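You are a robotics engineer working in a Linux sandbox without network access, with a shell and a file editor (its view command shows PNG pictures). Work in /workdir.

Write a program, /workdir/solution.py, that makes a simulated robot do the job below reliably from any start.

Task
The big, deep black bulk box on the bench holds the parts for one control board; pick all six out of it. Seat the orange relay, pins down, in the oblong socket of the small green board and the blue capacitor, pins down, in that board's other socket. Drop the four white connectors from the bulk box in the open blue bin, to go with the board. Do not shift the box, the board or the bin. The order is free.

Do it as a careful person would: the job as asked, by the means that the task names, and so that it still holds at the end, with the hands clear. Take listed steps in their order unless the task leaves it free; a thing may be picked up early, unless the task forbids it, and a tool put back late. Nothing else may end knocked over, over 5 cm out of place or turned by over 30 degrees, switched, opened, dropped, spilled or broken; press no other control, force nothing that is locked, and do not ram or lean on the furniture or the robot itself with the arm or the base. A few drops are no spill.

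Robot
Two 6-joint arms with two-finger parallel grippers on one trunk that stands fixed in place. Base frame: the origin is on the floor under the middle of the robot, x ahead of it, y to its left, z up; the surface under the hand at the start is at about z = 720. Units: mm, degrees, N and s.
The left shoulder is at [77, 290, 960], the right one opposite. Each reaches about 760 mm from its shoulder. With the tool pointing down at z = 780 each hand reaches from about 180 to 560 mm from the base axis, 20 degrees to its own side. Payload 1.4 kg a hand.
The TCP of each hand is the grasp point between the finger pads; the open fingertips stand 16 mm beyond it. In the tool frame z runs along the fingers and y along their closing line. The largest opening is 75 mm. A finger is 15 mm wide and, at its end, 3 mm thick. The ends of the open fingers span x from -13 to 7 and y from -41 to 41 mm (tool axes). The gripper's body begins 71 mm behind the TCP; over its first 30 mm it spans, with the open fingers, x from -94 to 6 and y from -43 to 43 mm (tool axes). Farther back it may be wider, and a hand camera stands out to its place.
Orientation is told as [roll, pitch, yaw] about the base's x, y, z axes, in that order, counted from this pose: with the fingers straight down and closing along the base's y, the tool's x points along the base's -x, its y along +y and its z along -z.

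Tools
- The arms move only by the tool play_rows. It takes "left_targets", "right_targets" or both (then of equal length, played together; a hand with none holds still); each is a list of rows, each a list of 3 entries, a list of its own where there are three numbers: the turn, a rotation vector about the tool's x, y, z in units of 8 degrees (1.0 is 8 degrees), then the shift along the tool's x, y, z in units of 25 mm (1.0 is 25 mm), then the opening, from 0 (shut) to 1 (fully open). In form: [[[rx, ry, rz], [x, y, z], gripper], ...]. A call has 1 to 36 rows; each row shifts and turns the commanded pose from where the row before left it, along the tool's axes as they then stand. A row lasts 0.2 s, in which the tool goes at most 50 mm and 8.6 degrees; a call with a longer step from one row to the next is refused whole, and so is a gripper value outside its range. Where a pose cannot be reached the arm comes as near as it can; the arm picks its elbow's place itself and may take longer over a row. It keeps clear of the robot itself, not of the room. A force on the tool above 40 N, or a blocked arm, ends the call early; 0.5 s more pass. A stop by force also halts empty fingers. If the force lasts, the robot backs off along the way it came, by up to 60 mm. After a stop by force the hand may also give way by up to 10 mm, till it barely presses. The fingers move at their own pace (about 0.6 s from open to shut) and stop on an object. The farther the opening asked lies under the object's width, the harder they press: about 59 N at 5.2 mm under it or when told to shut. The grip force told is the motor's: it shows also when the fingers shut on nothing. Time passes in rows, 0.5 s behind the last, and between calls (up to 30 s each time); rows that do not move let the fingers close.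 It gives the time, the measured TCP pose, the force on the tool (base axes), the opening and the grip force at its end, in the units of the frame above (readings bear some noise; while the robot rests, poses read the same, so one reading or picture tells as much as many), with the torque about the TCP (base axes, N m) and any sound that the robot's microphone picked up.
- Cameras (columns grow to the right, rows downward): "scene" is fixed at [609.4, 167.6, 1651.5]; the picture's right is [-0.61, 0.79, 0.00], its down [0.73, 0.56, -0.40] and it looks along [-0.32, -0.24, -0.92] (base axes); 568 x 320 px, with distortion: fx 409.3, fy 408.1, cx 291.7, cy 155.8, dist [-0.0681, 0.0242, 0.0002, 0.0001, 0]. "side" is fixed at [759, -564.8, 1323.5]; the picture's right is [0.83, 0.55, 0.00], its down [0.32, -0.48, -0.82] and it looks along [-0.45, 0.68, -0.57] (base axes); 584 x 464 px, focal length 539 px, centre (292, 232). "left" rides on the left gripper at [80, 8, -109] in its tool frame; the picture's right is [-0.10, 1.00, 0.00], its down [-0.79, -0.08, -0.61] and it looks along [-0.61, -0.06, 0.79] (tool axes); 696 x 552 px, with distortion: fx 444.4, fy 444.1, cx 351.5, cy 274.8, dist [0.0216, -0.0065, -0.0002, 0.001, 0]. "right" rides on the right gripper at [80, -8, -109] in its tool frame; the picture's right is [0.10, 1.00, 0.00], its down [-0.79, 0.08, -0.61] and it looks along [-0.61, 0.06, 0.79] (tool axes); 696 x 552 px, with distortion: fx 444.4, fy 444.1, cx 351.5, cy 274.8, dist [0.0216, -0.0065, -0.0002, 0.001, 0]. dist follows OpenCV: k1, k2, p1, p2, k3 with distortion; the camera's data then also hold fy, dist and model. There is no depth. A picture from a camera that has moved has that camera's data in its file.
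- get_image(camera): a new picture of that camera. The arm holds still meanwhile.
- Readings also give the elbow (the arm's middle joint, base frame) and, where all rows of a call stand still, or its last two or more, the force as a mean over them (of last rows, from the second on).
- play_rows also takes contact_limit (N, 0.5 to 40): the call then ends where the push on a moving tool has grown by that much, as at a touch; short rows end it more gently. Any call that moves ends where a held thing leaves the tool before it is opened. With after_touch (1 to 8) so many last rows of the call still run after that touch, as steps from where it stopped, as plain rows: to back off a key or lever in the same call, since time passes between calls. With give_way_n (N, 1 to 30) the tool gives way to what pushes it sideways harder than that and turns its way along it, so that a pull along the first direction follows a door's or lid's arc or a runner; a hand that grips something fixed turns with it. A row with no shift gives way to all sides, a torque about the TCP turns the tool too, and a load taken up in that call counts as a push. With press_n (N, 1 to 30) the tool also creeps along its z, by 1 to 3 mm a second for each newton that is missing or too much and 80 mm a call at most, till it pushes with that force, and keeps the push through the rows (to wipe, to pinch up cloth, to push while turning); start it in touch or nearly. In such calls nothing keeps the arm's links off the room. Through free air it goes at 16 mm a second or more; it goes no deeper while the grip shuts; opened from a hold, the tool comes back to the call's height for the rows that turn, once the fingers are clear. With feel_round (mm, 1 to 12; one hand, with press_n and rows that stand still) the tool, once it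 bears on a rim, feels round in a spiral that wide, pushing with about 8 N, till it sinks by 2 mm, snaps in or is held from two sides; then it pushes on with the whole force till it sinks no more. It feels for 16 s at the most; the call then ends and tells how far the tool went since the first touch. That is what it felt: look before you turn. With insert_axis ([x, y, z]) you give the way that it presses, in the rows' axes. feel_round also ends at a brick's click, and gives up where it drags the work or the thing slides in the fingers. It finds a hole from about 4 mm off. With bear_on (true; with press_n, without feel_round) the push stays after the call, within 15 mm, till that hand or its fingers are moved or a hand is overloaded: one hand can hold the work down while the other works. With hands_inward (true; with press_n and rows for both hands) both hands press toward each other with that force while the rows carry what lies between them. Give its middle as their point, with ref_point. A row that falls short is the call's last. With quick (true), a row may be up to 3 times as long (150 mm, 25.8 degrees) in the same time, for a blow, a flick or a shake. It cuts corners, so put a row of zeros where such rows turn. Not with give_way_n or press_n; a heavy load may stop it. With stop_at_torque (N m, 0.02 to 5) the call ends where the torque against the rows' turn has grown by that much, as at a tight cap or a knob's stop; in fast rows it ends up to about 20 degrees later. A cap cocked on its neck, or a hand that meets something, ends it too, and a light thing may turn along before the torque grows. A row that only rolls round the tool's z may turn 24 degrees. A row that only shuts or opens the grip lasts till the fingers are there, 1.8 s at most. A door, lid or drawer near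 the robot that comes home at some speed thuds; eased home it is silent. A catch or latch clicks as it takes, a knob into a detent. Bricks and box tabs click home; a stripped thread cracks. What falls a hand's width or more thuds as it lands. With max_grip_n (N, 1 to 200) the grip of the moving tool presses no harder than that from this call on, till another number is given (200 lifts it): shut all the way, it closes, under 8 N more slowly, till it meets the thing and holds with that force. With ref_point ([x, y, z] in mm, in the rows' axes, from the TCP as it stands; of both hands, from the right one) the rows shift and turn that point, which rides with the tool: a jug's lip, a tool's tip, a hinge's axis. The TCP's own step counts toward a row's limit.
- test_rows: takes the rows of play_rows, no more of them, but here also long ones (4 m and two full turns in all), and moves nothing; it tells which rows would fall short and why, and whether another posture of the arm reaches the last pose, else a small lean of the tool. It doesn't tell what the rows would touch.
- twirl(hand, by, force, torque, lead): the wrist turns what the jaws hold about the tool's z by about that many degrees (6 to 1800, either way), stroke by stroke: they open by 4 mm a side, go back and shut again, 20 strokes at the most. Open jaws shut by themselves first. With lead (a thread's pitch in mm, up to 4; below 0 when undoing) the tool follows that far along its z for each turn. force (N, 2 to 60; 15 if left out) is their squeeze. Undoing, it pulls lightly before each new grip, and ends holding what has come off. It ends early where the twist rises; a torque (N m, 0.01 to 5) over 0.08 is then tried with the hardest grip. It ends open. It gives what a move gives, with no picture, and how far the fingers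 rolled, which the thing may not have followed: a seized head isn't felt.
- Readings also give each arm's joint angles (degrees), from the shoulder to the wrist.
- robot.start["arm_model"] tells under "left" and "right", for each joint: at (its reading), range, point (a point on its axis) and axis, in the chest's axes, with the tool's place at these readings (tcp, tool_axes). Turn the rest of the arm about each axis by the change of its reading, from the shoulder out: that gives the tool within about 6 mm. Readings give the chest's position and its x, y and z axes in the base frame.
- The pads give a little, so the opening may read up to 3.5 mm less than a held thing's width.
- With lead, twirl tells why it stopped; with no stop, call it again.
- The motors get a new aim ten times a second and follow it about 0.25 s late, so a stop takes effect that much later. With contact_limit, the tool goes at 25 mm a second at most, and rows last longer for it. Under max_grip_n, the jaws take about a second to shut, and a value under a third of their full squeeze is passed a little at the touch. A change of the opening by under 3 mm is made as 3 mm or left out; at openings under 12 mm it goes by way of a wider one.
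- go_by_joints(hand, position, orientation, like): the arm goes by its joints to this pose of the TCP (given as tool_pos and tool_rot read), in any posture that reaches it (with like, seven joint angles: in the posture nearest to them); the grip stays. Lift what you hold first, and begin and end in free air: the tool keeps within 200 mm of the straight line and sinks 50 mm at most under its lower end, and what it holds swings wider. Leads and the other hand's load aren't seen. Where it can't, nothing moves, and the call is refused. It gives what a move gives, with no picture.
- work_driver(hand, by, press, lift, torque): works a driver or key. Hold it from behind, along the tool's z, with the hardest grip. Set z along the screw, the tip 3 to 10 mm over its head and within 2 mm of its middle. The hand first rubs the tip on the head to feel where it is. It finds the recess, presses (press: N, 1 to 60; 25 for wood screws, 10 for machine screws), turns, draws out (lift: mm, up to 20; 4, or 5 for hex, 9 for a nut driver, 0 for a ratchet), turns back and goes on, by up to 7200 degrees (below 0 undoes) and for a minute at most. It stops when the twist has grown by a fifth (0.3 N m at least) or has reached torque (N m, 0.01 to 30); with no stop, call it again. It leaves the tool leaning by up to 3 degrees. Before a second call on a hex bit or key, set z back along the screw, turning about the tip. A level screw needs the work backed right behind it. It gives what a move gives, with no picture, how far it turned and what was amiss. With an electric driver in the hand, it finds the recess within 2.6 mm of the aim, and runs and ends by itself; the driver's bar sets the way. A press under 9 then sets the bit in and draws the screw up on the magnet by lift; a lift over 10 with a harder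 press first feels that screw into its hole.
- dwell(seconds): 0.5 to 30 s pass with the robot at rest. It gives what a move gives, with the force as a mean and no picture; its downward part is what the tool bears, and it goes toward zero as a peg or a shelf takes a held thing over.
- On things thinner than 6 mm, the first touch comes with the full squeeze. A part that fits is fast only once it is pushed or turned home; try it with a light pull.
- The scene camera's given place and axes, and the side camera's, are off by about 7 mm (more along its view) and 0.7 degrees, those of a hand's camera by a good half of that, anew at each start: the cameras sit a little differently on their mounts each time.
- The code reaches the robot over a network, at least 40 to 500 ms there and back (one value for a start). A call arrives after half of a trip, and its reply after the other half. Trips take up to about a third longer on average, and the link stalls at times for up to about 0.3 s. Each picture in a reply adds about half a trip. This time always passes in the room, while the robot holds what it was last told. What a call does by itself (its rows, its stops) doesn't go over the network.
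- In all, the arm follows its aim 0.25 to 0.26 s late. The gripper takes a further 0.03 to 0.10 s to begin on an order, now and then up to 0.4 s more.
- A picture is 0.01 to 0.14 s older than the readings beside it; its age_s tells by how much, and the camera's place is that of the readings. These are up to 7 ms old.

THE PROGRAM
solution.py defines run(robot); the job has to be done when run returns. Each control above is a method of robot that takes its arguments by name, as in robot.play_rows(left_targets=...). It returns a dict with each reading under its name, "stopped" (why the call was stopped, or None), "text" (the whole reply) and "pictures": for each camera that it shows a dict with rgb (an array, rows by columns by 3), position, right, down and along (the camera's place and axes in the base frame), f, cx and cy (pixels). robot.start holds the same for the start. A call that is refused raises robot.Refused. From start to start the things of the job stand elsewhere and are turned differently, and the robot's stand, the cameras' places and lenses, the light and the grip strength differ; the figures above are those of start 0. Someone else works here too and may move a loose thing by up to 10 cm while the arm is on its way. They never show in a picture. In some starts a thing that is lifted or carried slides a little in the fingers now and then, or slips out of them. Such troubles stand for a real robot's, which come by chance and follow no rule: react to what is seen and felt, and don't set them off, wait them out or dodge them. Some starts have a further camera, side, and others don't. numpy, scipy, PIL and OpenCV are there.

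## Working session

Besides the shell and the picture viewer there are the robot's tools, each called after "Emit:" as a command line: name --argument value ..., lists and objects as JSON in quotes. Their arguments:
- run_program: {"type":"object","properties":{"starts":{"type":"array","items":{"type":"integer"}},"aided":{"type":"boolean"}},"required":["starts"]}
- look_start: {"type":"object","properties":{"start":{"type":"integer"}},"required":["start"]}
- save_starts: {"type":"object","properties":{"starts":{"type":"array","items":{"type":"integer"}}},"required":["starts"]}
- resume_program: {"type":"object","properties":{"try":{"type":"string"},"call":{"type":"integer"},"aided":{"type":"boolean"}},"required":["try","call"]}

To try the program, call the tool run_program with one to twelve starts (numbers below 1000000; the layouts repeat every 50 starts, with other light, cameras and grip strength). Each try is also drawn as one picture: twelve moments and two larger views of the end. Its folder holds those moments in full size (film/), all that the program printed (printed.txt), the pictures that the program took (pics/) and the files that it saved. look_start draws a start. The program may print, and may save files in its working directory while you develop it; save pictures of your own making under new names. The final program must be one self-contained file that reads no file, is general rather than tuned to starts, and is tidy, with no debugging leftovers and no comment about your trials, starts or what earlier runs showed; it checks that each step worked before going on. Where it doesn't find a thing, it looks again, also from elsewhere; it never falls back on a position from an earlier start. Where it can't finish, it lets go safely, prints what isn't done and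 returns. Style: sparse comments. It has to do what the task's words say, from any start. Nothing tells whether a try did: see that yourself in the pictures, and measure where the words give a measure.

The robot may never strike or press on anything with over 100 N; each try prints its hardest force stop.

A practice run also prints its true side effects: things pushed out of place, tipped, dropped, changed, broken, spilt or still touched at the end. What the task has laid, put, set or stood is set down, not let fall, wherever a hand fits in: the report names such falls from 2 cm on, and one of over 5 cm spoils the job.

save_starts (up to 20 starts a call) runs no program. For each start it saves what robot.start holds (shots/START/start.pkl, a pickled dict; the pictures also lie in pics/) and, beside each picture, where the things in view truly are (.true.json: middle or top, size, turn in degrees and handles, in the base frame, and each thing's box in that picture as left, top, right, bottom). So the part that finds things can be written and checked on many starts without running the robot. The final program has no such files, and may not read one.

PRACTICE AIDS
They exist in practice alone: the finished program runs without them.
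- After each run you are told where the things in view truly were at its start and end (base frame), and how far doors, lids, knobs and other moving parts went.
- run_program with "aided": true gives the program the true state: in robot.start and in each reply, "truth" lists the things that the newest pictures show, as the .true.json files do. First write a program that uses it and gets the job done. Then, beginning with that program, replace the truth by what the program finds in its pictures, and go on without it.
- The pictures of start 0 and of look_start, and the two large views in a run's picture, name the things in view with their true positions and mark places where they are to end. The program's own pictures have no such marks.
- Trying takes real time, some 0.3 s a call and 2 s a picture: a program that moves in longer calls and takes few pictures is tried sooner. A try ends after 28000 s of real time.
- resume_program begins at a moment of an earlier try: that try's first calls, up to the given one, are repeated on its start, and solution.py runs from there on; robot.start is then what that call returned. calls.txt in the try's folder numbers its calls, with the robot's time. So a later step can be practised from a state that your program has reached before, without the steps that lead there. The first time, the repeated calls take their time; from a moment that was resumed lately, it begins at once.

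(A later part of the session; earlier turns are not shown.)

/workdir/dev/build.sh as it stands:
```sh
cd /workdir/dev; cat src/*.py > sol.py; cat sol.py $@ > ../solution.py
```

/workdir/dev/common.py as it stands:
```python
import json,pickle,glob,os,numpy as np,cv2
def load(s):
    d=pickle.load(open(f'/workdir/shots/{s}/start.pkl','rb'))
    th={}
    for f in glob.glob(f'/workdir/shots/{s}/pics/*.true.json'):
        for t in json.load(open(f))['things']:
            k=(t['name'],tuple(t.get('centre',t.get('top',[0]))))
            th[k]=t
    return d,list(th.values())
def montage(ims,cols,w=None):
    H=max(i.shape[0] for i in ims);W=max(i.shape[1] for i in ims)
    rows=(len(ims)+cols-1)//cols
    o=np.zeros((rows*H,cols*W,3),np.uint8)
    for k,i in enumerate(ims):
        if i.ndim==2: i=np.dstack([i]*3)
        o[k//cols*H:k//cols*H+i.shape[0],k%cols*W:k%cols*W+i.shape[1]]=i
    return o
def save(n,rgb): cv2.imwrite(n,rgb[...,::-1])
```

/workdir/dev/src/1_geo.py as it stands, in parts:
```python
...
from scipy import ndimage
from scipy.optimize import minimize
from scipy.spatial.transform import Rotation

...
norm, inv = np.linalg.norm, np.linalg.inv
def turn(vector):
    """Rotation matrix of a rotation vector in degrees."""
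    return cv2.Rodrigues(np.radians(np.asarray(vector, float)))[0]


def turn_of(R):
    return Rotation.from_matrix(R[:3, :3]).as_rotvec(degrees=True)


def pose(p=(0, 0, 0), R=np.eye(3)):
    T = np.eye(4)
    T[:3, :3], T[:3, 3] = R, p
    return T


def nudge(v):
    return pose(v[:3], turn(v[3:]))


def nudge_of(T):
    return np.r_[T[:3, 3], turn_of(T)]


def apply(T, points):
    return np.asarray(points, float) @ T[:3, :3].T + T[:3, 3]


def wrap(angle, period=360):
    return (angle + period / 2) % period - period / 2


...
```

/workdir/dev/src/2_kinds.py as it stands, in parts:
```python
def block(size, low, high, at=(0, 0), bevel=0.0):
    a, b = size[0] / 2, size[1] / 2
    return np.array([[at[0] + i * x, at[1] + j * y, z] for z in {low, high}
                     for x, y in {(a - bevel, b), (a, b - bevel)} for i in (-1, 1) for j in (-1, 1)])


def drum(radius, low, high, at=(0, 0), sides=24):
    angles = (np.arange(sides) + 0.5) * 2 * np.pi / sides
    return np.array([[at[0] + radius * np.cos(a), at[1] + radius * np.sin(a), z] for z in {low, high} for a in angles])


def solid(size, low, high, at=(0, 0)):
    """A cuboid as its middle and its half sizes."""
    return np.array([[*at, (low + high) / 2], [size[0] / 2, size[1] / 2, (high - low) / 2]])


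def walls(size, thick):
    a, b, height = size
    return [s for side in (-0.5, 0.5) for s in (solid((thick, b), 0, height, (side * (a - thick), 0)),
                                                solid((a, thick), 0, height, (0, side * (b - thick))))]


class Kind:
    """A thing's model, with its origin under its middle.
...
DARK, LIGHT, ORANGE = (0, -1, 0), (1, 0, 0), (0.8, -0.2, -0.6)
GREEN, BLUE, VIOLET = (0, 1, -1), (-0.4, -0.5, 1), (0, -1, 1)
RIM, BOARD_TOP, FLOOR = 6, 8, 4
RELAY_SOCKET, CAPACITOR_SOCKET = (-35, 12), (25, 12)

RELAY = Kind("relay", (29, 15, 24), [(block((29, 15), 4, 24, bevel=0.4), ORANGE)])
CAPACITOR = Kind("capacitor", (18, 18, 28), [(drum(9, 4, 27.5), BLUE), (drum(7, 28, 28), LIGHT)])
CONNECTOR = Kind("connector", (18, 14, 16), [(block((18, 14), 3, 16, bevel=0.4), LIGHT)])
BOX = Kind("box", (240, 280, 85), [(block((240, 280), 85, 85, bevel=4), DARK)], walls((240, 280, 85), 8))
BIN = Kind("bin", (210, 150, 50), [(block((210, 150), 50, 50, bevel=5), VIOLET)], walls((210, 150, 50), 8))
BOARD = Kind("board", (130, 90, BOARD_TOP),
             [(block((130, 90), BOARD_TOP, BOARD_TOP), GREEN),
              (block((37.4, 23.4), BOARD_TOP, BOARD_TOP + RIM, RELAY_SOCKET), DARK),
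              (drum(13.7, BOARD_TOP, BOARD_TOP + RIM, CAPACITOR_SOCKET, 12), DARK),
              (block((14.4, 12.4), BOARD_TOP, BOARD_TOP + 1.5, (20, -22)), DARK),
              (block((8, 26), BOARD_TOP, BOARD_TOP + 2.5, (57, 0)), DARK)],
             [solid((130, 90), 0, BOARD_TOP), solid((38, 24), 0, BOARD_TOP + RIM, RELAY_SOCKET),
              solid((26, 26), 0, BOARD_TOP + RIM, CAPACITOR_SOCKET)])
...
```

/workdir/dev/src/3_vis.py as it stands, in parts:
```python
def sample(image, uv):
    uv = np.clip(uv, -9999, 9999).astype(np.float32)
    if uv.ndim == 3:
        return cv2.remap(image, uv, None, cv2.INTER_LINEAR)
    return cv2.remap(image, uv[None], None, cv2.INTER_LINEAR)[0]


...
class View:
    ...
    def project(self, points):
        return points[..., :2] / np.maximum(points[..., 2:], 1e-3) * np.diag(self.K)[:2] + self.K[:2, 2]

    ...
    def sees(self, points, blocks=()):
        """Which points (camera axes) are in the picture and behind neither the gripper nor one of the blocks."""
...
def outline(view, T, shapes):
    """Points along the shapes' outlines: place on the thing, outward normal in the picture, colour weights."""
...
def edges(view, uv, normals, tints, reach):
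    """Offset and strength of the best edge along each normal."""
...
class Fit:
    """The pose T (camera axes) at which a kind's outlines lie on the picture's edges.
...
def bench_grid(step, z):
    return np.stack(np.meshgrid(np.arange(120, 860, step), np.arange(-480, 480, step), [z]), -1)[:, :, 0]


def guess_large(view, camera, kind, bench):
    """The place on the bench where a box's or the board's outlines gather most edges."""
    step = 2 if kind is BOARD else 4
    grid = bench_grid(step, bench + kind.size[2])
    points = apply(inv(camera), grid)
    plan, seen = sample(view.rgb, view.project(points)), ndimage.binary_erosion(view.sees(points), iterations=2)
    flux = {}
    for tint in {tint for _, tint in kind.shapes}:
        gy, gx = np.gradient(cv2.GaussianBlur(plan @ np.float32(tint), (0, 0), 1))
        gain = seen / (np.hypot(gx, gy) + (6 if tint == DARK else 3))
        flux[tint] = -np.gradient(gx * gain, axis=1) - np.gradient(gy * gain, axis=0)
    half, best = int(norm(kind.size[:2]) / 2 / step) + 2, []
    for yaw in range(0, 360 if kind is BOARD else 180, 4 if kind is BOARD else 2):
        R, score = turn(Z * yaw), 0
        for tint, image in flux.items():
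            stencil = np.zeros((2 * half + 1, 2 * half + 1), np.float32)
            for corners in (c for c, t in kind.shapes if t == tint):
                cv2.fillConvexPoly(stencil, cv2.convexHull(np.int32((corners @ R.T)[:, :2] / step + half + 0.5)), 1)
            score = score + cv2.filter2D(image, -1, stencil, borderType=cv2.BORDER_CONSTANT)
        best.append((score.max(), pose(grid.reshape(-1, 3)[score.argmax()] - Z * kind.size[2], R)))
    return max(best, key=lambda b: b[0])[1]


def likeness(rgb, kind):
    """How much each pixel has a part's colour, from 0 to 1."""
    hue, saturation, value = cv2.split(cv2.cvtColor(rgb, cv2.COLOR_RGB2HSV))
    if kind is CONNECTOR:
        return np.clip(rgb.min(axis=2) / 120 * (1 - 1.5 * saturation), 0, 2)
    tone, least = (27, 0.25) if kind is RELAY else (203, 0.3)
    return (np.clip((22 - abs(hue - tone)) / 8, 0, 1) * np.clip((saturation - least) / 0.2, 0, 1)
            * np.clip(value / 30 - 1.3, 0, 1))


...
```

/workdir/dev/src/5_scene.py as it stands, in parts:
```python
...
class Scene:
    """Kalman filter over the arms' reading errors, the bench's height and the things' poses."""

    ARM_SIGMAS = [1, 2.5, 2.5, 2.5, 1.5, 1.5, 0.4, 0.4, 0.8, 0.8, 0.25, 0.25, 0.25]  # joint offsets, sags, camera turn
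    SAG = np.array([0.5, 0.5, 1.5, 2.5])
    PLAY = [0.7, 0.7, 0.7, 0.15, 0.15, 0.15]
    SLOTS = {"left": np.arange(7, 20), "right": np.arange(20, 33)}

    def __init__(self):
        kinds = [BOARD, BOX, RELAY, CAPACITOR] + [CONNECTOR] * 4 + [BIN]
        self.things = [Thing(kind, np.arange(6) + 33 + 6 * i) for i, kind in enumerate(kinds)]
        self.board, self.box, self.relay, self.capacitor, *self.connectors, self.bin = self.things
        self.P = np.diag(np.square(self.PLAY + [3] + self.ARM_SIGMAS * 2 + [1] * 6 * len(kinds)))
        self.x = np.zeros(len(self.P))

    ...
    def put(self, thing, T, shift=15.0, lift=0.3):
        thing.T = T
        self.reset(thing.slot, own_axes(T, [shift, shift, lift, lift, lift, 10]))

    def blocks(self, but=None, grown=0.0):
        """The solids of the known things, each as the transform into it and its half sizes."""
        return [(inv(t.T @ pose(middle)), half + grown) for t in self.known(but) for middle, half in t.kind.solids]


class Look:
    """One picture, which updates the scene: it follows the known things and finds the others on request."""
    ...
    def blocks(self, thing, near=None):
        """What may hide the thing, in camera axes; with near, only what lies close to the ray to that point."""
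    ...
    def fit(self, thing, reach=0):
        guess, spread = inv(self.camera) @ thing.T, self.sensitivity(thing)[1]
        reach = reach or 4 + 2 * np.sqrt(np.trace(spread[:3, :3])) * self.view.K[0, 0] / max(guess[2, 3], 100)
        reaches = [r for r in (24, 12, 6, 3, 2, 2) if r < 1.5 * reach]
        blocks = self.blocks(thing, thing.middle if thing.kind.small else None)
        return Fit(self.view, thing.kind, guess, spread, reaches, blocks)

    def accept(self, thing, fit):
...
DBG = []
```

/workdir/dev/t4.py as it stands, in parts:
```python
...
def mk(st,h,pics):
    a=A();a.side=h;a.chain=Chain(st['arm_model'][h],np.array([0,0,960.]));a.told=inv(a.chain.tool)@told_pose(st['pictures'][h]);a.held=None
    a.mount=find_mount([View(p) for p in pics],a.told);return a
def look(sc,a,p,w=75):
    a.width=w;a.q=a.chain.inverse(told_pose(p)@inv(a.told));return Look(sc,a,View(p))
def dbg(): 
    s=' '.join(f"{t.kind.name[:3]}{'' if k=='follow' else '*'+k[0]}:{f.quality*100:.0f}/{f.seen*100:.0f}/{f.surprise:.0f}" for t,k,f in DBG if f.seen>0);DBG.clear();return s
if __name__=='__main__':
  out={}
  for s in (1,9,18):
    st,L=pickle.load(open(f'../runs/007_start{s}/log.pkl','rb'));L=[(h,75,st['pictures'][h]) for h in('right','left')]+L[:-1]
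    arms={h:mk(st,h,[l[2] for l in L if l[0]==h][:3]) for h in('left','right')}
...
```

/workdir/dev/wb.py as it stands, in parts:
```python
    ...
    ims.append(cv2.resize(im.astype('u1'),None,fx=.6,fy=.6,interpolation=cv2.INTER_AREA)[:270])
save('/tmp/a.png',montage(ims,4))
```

```bash
cd /workdir/dev; sed -i 's/SAG = np.array(\[0.5, 0.5, 1.5, 2.5\])/SAG = np.array([0.5, 0, 0.6, 1.2])/' src/5_scene.py; bash build.sh; cat > t5.py <<'E'
from t4 import *
NM={'relay':'orange relay','capacitor':'blue capacitor','connector':'white connector','box':'black bulk box','bin':'blue parts bin','board':'green control board'}
def truths(sc,s):
    d,th=load(s);out=[];used=[]
    for t in sc.things:
        c=[x for x in th if x['name']==NM[t.kind.name] and x not in used][0];used.append(c)
        out.append(pose((*c['centre'][:2],c['foot_top_z'][0]),turn(Z*c['yaw'])))
    return out
def draw(view,items,s=1,roi=None,gamma=1):
    im=(255*(view.rgb.clip(0,255)/255)**gamma).astype(np.uint8)
    o=np.zeros(2)
    if roi is not None:
        c,r=roi;o=np.round(c).astype(int)-r;im=cv2.warpAffine(im,np.float32([[1,0,-o[0]],[0,1,-o[1]]]),(2*r,2*r))
    im=cv2.resize(im,None,fx=s,fy=s,interpolation=cv2.INTER_CUBIC)
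    for kind,T in items:
        P,_,_=outline(view,T,kind.shapes)
        if len(P):
          for u in (view.project(apply(T,P))-o+.5)*s-.5:
            if abs(u).max()<1e4: cv2.circle(im,tuple(np.round(u).astype(int)),1,(255,0,0),-1)
    return im
if __name__=='__main__':
  out={}
  for s in (1,9,18):
    st,L=pickle.load(open(f'../runs/007_start{s}/log.pkl','rb'));L=[(h,75,st['pictures'][h]) for h in('right','left')]+L[:-1]
    arms={h:mk(st,h,[l[2] for l in L if l[0]==h][:3]) for h in('left','right')}
    sc=Scene();TT=truths(sc,s)
    of=Look.follow
    def fol(self,t):
        if t.kind in(BOX,BIN): return
        f=self.fit(t);DBG.append((t,'follow',f))
        if f.seen>.6 and f.quality>self.GOOD[t.kind] and f.surprise<40: self.accept(t,f)
    Look.follow=fol
    for t,T in zip(sc.things,TT): sc.put(t,T,.4,.05); sc.P[t.slot[5],t.slot[5]]=4
    sc.P[6,6]=.01
    # bootstrap
    for i in (0,3,4,31,30):
        h,w,p=L[i];Look.follow=lambda a,b:0
        lk=look(sc,arms[h],p,w);Look.follow=fol
        g=guess_large(lk.view,lk.camera,BOARD,720)
        f=Fit(lk.view,BOARD,inv(lk.camera)@g,np.diag([20,20,20,5,5,5.])**2,(6,3,2,2))
        if f.quality>.7:
            f.moved=nudge_of(inv(inv(lk.camera)@sc.board.T)@f.T);f.info/=30;lk.accept(sc.board,f)
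    for rep in range(2):
      rec=[]
      for i,(h,w,p) in list(enumerate(L))[::2*rep-1]:
        lk=look(sc,arms[h],p,w)
        rec.append((h,arms[h].q,lk.view,lk.camera,[(k,inv(lk.camera)@t.T,lk.blocks(t)) for k,t in enumerate(sc.things) if t.fresh]))
        d=dbg()
        if s==int(sys.argv[1]) and rep: print(i,h[0],d)
    print(sc.x[6:33],*[t.T[:3,3]-T[:3,3] for t,T in zip(sc.things,TT)])
    out[s]=(arms,sc,rec)
  pickle.dump(out,open('/tmp/t5.pkl','wb'))
  arms,sc,rec=out[9]
  save('/tmp/a.png',montage([draw(rec[i][2],[(t.kind,inv(rec[i][3])@t.T) for t in (sc.box,sc.bin)],1,gamma=.6) for i in (0,1,9,30)],2))
E
python t5.py 0
```

```text
[-0.0 -0.3 -3.0  2.3 -1.8 -1.7 -0.1 -0.0 -0.3  0.2  0.7 -0.1 -0.3 -0.3  0.3 -3.6  3.7 -2.6 -1.1  0.4 -0.1 -0.6  0.2  0.0  0.2 -0.1  0.0] [ 0.2  0.9 -0.1] [ 0.0  0.0 -0.0] [ 0.4  0.2  0.2] [ 0.3  0.2  0.4] [ 0.1 -0.1 -0.2] [ 0.0 -0.0 -0.3] [ 0.2 -0.1 -0.1] [ 0.3  0.1 -0.2] [ 0.0  0.0 -0.0]
[-0.1 -2.4  4.4 -4.4  4.6 -2.8  0.5 -1.0  0.4  0.4 -1.7 -0.2  0.1  0.1  0.7 -3.7  1.5 -3.4 -0.4 -3.8 -0.0  0.4 -0.7  0.1  0.8 -0.1 -0.0] [ 2.4  1.1 -0.2] [ 0.0  0.0 -0.1] [-0.3 -0.4  0.1] [-0.3  0.2  0.4] [-1.5  0.2 -0.2] [-1.2  0.3 -0.3] [-1.3 -0.2 -0.2] [-0.9 -0.3 -0.3] [ 0.0  0.0 -0.1]
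[-0.1 -0.4 -2.3  1.2 -1.6 -1.5  1.0 -0.1  0.1 -0.1 -1.2  0.1 -0.4  0.2  0.0 -1.7 -1.0 -0.9  0.8  2.2 -0.2  0.7 -0.5 -2.0  0.0 -0.1 -0.1] [-0.3  0.2 -0.1] [ 0.0  0.0 -0.1] [ 0.1  0.2  0.0] [-0.5  0.1  0.4] [-0.7 -0.7 -0.1] [-0.8 -0.4 -0.3] [-0.1 -0.5 -0.1] [ 0.0 -0.2 -0.2] [ 0.0  0.0 -0.1]
```

View /tmp/a.png

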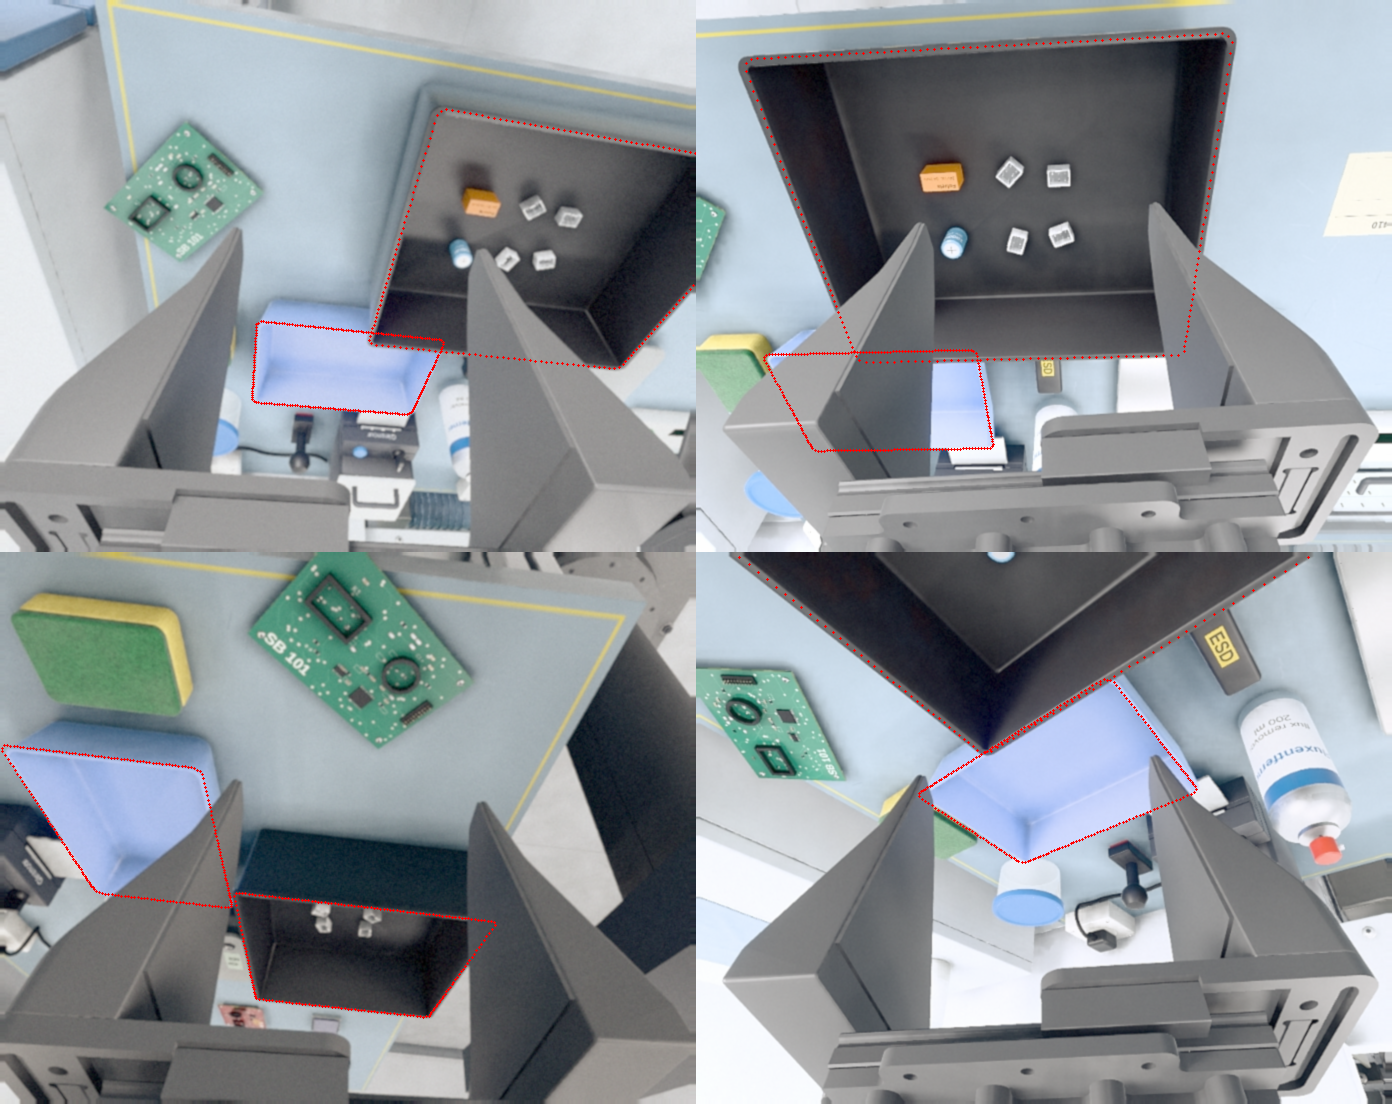

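```bash
cd /workdir/dev; cat > t6.py <<'E'
from t5 import *
out=pickle.load(open('/tmp/t5.pkl','rb'))
ims=[]
for k,K in ((2,RELAY),(3,CAPACITOR),(5,CONNECTOR)):
  for s in (1,9,18):
    arms,sc,rec=out[s]
    c=sorted([(T[2,3],i,T) for i,r in enumerate(rec) for kk,T,b in r[4] if kk==k],key=lambda a:a[0])
    for z,i,T in (c[0],c[3]):
        v=rec[i][2];r=int(444/z*23)
        ims.append(cv2.resize(draw(v,[(K,T)],260/r/2,(v.project(apply(T,K.middle)),r),.7),(260,260)))
save('/tmp/a.png',montage(ims,6))
E
python t6.py
```

```text
(no output)
```

View /tmp/a.png

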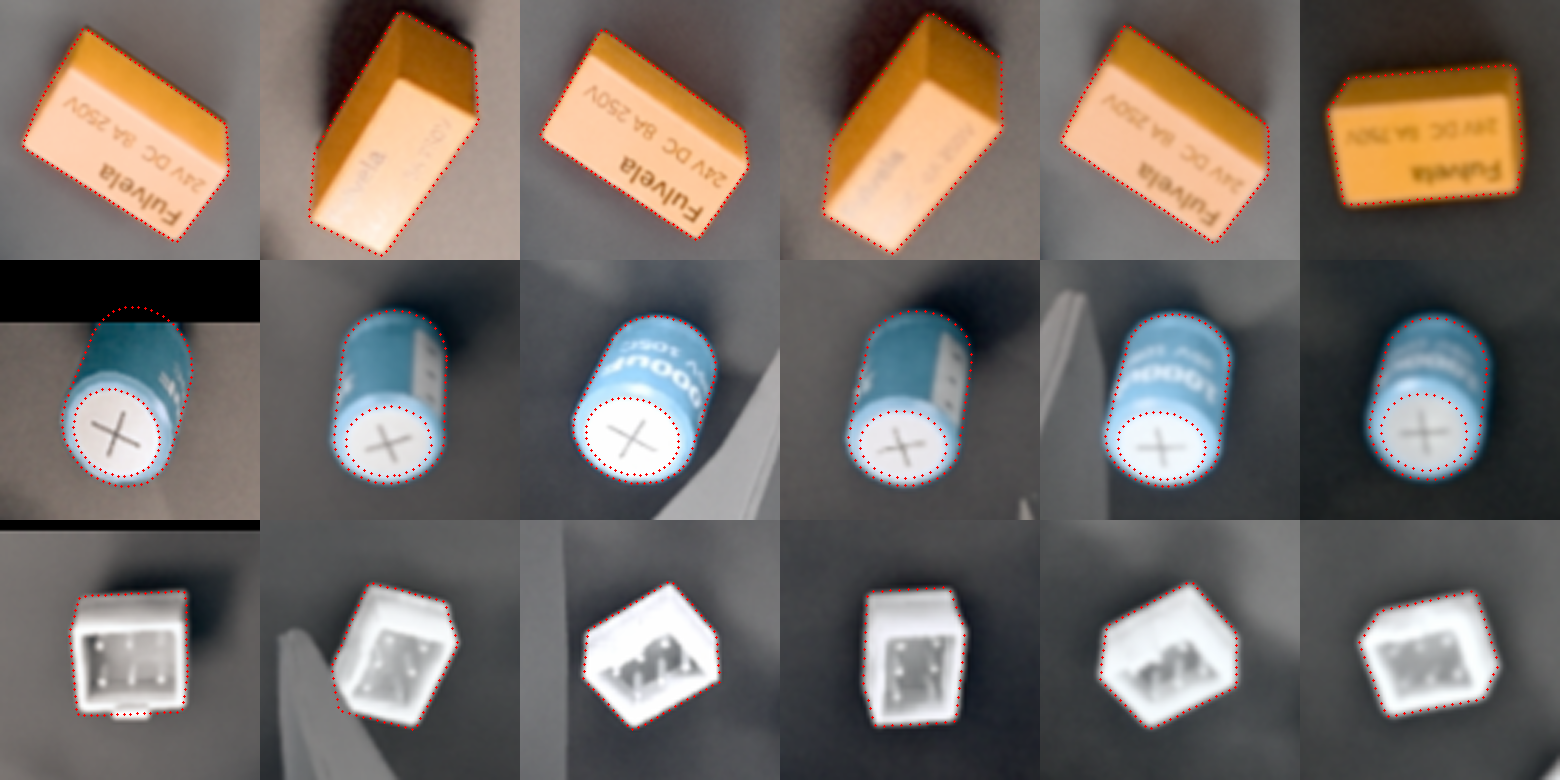

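```bash
cd /workdir/dev; cat > t7.py <<'E'
from t5 import *
from scipy.optimize import least_squares
from scipy.sparse import lil_matrix
P0=dict(rL=29,rW=15,rlo=4,rhi=24,rb=.4,cr=9,clo=4,chi=28,cb=1,nL=18,nW=14,nlo=3,nhi=16,bL=130,bW=90,sL=37.4,sW=23.4,sx=-35,sy=12,sh=14,kr=13.7,kx=25,ky=12,kh=14,iL=14.4,iW=12.4,ix=20,iy=-22,ih=9.5,hL=8,hW=26,hx=57,hy=0,hh=10.5,xL=243,xW=283,yL=210,yW=150)
def shapes(p):
    p=type('o',(),p)
    return {RELAY:[(block((p.rL,p.rW),p.rlo,p.rhi,bevel=p.rb),ORANGE)],
     CAPACITOR:[(np.r_[drum(p.cr,p.clo+p.cb,p.chi-p.cb),drum(p.cr-p.cb,p.clo,p.chi)],BLUE)],
     CONNECTOR:[(block((p.nL,p.nW),p.nlo,p.nhi,bevel=.4),LIGHT)],
     BOX:[(block((p.xL,p.xW),85,85,bevel=4),DARK)],BIN:[(block((p.yL,p.yW),50,50,bevel=5),VIOLET)],
     BOARD:[(block((p.bL,p.bW),8,8),GREEN),(block((p.sL,p.sW),8,p.sh,(p.sx,p.sy)),DARK),(drum(p.kr,8,p.kh,(p.kx,p.ky),12),DARK),
       (block((p.iL,p.iW),8,p.ih,(p.ix,p.iy)),DARK),(block((p.hL,p.hW),8,p.hh,(p.hx,p.hy)),DARK)]}
out=pickle.load(open('/tmp/t5.pkl','rb'))
KS=[BOARD,BOX,RELAY,CAPACITOR]+[CONNECTOR]*4+[BIN]
pics=[];TH=[]
for si,s in enumerate(out):
    arms,sc,rec=out[s];TT=truths(sc,s)
    TH+=[pose((*t.T[:2,3],T[2,3]),turn(Z*turn_of(t.T)[2])) for t,T in zip(sc.things,TT)]
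    for h,q,v,C,fr in rec:
        if len(fr)>=1: pics.append((si,v,C,[k for k,_,_ in fr]+[1,8],sc))
keys=list(P0);n0=len(keys);n1=n0+3*len(TH);x=np.r_[list(P0.values()),np.zeros(3*len(TH)+6*len(pics))]
def TC(x,i,k):
    j=pics[i][0]*9+k;d=x[n0+3*j:n0+3*j+3]
    return inv(pics[i][2]@pose(Z*140)@nudge(x[n1+6*i:n1+6*i+6])@pose(-Z*140))@TH[j]@nudge([d[0],d[1],0,0,0,d[2]])
for reach in (4,2,2):
    S=shapes(dict(zip(keys,x)));obs=[]
    for i,(si,v,C,ks,sc) in enumerate(pics):
        for k in ks:
            T=TC(x,i,k);bl=[(a@C,b) for a,b in sc.blocks(sc.things[k],1)]
            for m,sh in enumerate(S[KS[k]]):
                P,N,ti=outline(v,T,[sh])
                if not len(P): continue
                ok=v.sees(apply(T,P),bl);uv=v.project(apply(T,P))
                if k in(1,8): ok&=((v.project(apply(T,P-Z*10))-uv)*N).sum(1)<0
                if ok.sum()<3: continue
                o,st=edges(v,uv[ok],N[ok],ti[ok],reach);g=st>5
                if g.sum(): obs.append((i,k,m,(uv[ok]+o[:,None]*N[ok])[g][::2],N[ok][g][::2]))
    def res(x):
        S=shapes(dict(zip(keys,x)));r=[];c={}
        for i,k,m,p,N in obs:
            if (i,k) not in c: c[i,k]=TC(x,i,k)
            uv=pics[i][1].project(apply(c[i,k],S[KS[k]][m][0]))
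            r.append(((N@uv.T).max(1)-(N*p).sum(1))*(.3 if k in(1,8) else 1))
        return np.concatenate(r+[x[n0:n1]*.1,x[n1:]*np.tile([.2,.2,.2,1,1,1],len(pics))])
    r=res(x);Sp=lil_matrix((len(r),len(x)),dtype=int);a=0
    for i,k,m,p,N in obs:
        j=pics[i][0]*9+k;b=a+len(p);Sp[a:b,:n0]=1;Sp[a:b,n0+3*j:n0+3*j+3]=1;Sp[a:b,n1+6*i:n1+6*i+6]=1;a=b
    for j in range(n0,len(x)): Sp[a+j-n0,j]=1
    from scipy.optimize._numdiff import approx_derivative,group_columns
    Sp=Sp.tocsr();G=group_columns(Sp)
    for it in range(4):
        r=res(x);J=approx_derivative(res,x,'3-point',abs_step=.05,sparsity=(Sp,G));w=1/(1+(r/.5)**2);w[a:]=1
        Jw=J.multiply(w[:,None]);Hm=(J.T@Jw).toarray()+np.eye(len(x))*.01;x=x-np.linalg.solve(Hm,Jw.T@r)
    print(reach,len(r),np.median(abs(res(x))))
sd=np.sqrt(np.diag(inv(Hm)))*.5
print(' '.join(f'{k}={v:.2f}({s:.2f})' for k,v,s in zip(keys,x,sd)))
print(x[n1:].reshape(-1,6).std(0)*10)
pickle.dump((x,[(p[0],p[2]@pose(Z*140)@nudge(x[n1+6*i:n1+6*i+6])@pose(-Z*140)) for i,p in enumerate(pics)]),open('/tmp/t7.pkl','wb'))
E
time python t7.py
```

```text
4 22554 0.16043311453430106
2 22242 0.16867433262373766
2 22239 0.17076675070808278
rL=29.16(0.04) rW=15.20(0.05) rlo=4.80(0.10) rhi=24.48(0.09) rb=0.93(0.04) cr=9.15(0.01) clo=1.89(0.78) chi=31.33(0.76) cb=3.00(0.77) nL=17.98(0.02) nW=13.97(0.02) nlo=3.40(0.09) nhi=15.00(0.09) bL=130.41(0.13) bW=90.72(0.14) sL=36.92(0.05) sW=23.10(0.05) sx=-34.82(0.04) sy=12.06(0.04) sh=14.29(0.05) kr=13.42(0.02) kx=24.97(0.03) ky=11.86(0.04) kh=14.33(0.06) iL=13.72(0.06) iW=11.35(0.06) ix=19.84(0.04) iy=-21.99(0.04) ih=10.62(0.08) hL=7.61(0.05) hW=25.28(0.08) hx=56.80(0.05) hy=-0.17(0.07) hh=11.08(0.07) xL=243.45(0.22) xW=284.00(0.27) yL=207.56(0.34) yW=147.68(0.58)
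[ 8.6  7.7  8.4  2.3  1.6  1.4]
real	0m51.884s
user	0m51.390s
sys	0m0.537s
```

```bash
cd /workdir/dev; mkdir -p old; cp -r src old/src1; cp sol.py old/sol1.py
python - <<'E'
import re
p='src/1_geo.py';s=open(p).read()
s=s.replace("from scipy.optimize import minimize\n","")
s=s.replace('''def nudge(v):''','''def raised(T, height):
    return pose(Z * height) @ T


def turned(vector, about):
    return pose(about, turn(vector)) @ pose(-about)


def nudge(v):''')
open(p,'w').write(s)
p='src/2_kinds.py';s=open(p).read()
a=s.index('RELAY = Kind');b=s.index('             [solid((130, 90)')
s=s[:a]+'''RELAY = Kind("relay", (29, 15, 24), [(block((29.1, 15.15), 4.5, 24.1, bevel=0.9), ORANGE)])
CAPACITOR = Kind("capacitor", (18, 18, 28), [(drum(9.13, 4.6, 28), BLUE)])
CONNECTOR = Kind("connector", (18, 14, 16), [(block((18, 14), 3.2, 14.8, bevel=0.4), LIGHT)])
BOX = Kind("box", (240, 280, 85), [(block((243, 283), 0, 85, bevel=4), DARK)], walls((244, 284, 85), 8))
BIN = Kind("bin", (210, 150, 50), [(block((208, 148), 0, 50, bevel=5), VIOLET)], walls((210, 150, 50), 8))
BOARD = Kind("board", (130, 90, BOARD_TOP),
             [(block((130.4, 90.6), 7.7, 7.7), GREEN),
              (block((36.95, 23.1), 7.7, BOARD_TOP + RIM, RELAY_SOCKET), DARK),
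              (drum(13.42, 7.7, BOARD_TOP + RIM, CAPACITOR_SOCKET, 12), DARK),
              (block((13.7, 11.4), 7.7, 10.3, (19.8, -22)), DARK),
              (block((7.6, 25.3), 7.7, 10.8, (56.8, 0)), DARK)],
'''+s[b:]
open(p,'w').write(s)
p='src/3_vis.py';s=open(p).read()
a=s.index('def guess_large');b=s.index('def likeness')
s=s[:a]+'''def guess_large(view, camera, kind, bench):
    """The pose on the bench at which a box's or the board's outlines gather most edges."""
    step, heights = (2, [BOARD_TOP]) if kind is BOARD else (4, [0, kind.size[2]])
    grid, flux = bench_grid(step, bench), {tint: 0 for _, tint in kind.shapes}
    for height in heights:
        points = apply(inv(camera), grid + Z * height)
        plan, seen = sample(view.rgb, view.project(points)), ndimage.binary_erosion(view.sees(points), iterations=2)
        for tint in flux:
            gy, gx = np.gradient(cv2.GaussianBlur(plan @ np.float32(tint), (0, 0), 1))
            gain = seen / (np.hypot(gx, gy) + (6 if tint == DARK else 3))
            flux[tint] -= np.gradient(gx * gain, axis=1) + np.gradient(gy * gain, axis=0)
    half, best = int(norm(kind.size[:2]) / 2 / step) + 2, []
    for yaw in range(0, 360, 4) if kind is BOARD else range(0, 180, 2):
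        R, score = turn(Z * yaw), 0
        for tint, image in flux.items():
            stencil = np.zeros((2 * half + 1, 2 * half + 1), np.float32)
            for corners in (c for c, t in kind.shapes if t == tint):
                cv2.fillConvexPoly(stencil, cv2.convexHull(np.int32((corners @ R.T)[:, :2] / step + half + 0.5)), 1)
            score = score + cv2.filter2D(image, -1, stencil, borderType=cv2.BORDER_CONSTANT)
        best.append((score.max(), pose(grid.reshape(-1, 3)[score.argmax()], R)))
    return max(best, key=lambda b: b[0])[1]


'''+s[b:]
open(p,'w').write(s)
E
bash build.sh
cat > t8.py <<'E'
from t5 import *
# global detection of large things on start pictures
import collections
R=collections.defaultdict(list)
for s in range(0,40,2):
    st,_=load(s)
    for h in('right','left'):
        a=mk(st,h,[st['pictures'][h]])
        for k in (0,1,8):
            sc=Scene();TT=truths(sc,s);lk=look(sc,a,st['pictures'][h]);t=sc.things[k]
            g=guess_large(lk.view,lk.camera,t.kind,720);sc.put(t,g,30,.1);f=lk.fit(t,6 if k==0 else 12);lk.accept(t,f) if f.seen else 0
            e=nudge_of(inv(TT[k])@t.T)
            R[h,t.kind.name].append(f"{f.quality*100:.0f}/{f.seen*100:.0f}/{f.surprise:.0f}:{norm(e[:2]):.0f},{wrap(e[5],180):.0f}")
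for k in R: print(k,' '.join(R[k]))
E
time python t8.py
```

```text
('right', 'board') 95/72/4:8,1 99/100/1:9,2 97/66/2:8,-3 98/100/2:8,-2 95/100/5:17,-1 97/100/2:7,0 98/100/4:9,1 96/97/2:6,-2 94/88/2:19,2 94/83/2:12,2 97/89/2:7,1 95/82/4:15,0 96/68/2:10,1 97/86/2:7,-0 97/100/3:19,-5 96/100/4:14,0 97/100/1:6,2 95/99/0:5,-1 97/76/3:11,2 93/88/1:9,-0
('right', 'box') 28/44/0:46,-90 31/52/0:53,-89 6/29/0:49,-3 19/42/0:21,-87 34/55/1:402,-84 15/80/0:136,-6 34/48/2:23,-0 20/49/2:20,-85 68/55/1:34,1 46/40/0:54,2 39/46/1:18,1 31/44/1:31,1 30/40/1:51,1 15/39/0:60,-77 20/48/0:87,-5 7/28/0:41,2 40/42/1:32,4 61/58/2:15,-1 50/56/1:23,-88 38/42/0:42,-1
('right', 'bin') 17/56/0:45,-90 32/43/0:50,2 21/78/0:40,87 53/95/2:283,-2 29/42/0:72,89 23/61/1:42,-89 55/58/1:32,-90 9/100/1:135,-74 31/57/1:24,-88 20/74/1:152,-88 22/64/0:40,-89 52/96/1:276,-1 13/72/2:67,-9 33/94/0:304,0 20/71/0:13,-6 22/66/0:60,-89 28/100/2:136,-89 55/97/1:3,-1 55/52/1:32,-87 26/64/1:72,89
('left', 'board') 30/66/1:274,-53 33/51/11:505,37 20/93/7:216,-53 67/41/18:28,2 54/38/12:176,1 92/100/3:9,0 88/52/6:28,4 26/100/8:232,-17 32/63/8:560,-68 55/40/56:269,71 24/100/7:247,36 21/100/6:373,73 66/30/1:303,-68 95/93/1:11,-1 22/82/1:161,-3 90/63/3:8,4 20/84/2:186,-87 94/86/2:5,0 23/83/2:302,-65 39/55/3:202,6
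('left', 'box') 72/66/6:15,-1 34/76/1:54,-2 30/64/1:188,1 36/86/5:35,-2 22/58/0:60,1 72/80/0:24,1 15/62/2:28,-85 64/78/5:16,-3 72/80/2:27,2 50/52/1:34,88 59/34/3:10,-3 40/68/2:74,7 18/78/1:63,0 75/78/1:23,-1 39/48/1:42,4 40/78/1:65,3 34/66/0:64,-1 74/86/1:13,0 65/61/6:28,2 25/79/1:13,-3
('left', 'bin') 16/35/0:40,-40 11/66/0:416,88 15/62/2:3,-12 45/87/1:280,0 19/59/1:8,-12 38/28/0:19,1 32/31/0:35,4 41/46/1:280,88 11/51/0:38,-12 20/47/2:25,-17 19/78/2:136,-3 26/48/3:26,-4 50/56/3:30,-0 63/62/11:243,88 28/64/2:40,7 30/61/3:26,2 7/73/0:403,89 48/68/7:230,90 29/52/2:21,1 13/46/0:18,-31
real	1m39.503s
user	1m39.455s
sys	0m4.090s
```

```bash
cd /workdir/dev; python - <<'E'
from common import *
ims=[]
for s in (0,3,6,9,12,15,18,21,24):
    ims.append(load(s)[0]['pictures']['scene']['rgb'])
save('/tmp/a.png',montage(ims,3))
ims=[]
for s in range(0,40,2):
  for h in('right','left'):
    ims.append(cv2.resize(load(s)[0]['pictures'][h]['rgb'][:440],None,fx=.28,fy=.28,interpolation=cv2.INTER_AREA))
save('/tmp/b.png',montage(ims,8))
E
```

```text
(no output)
```

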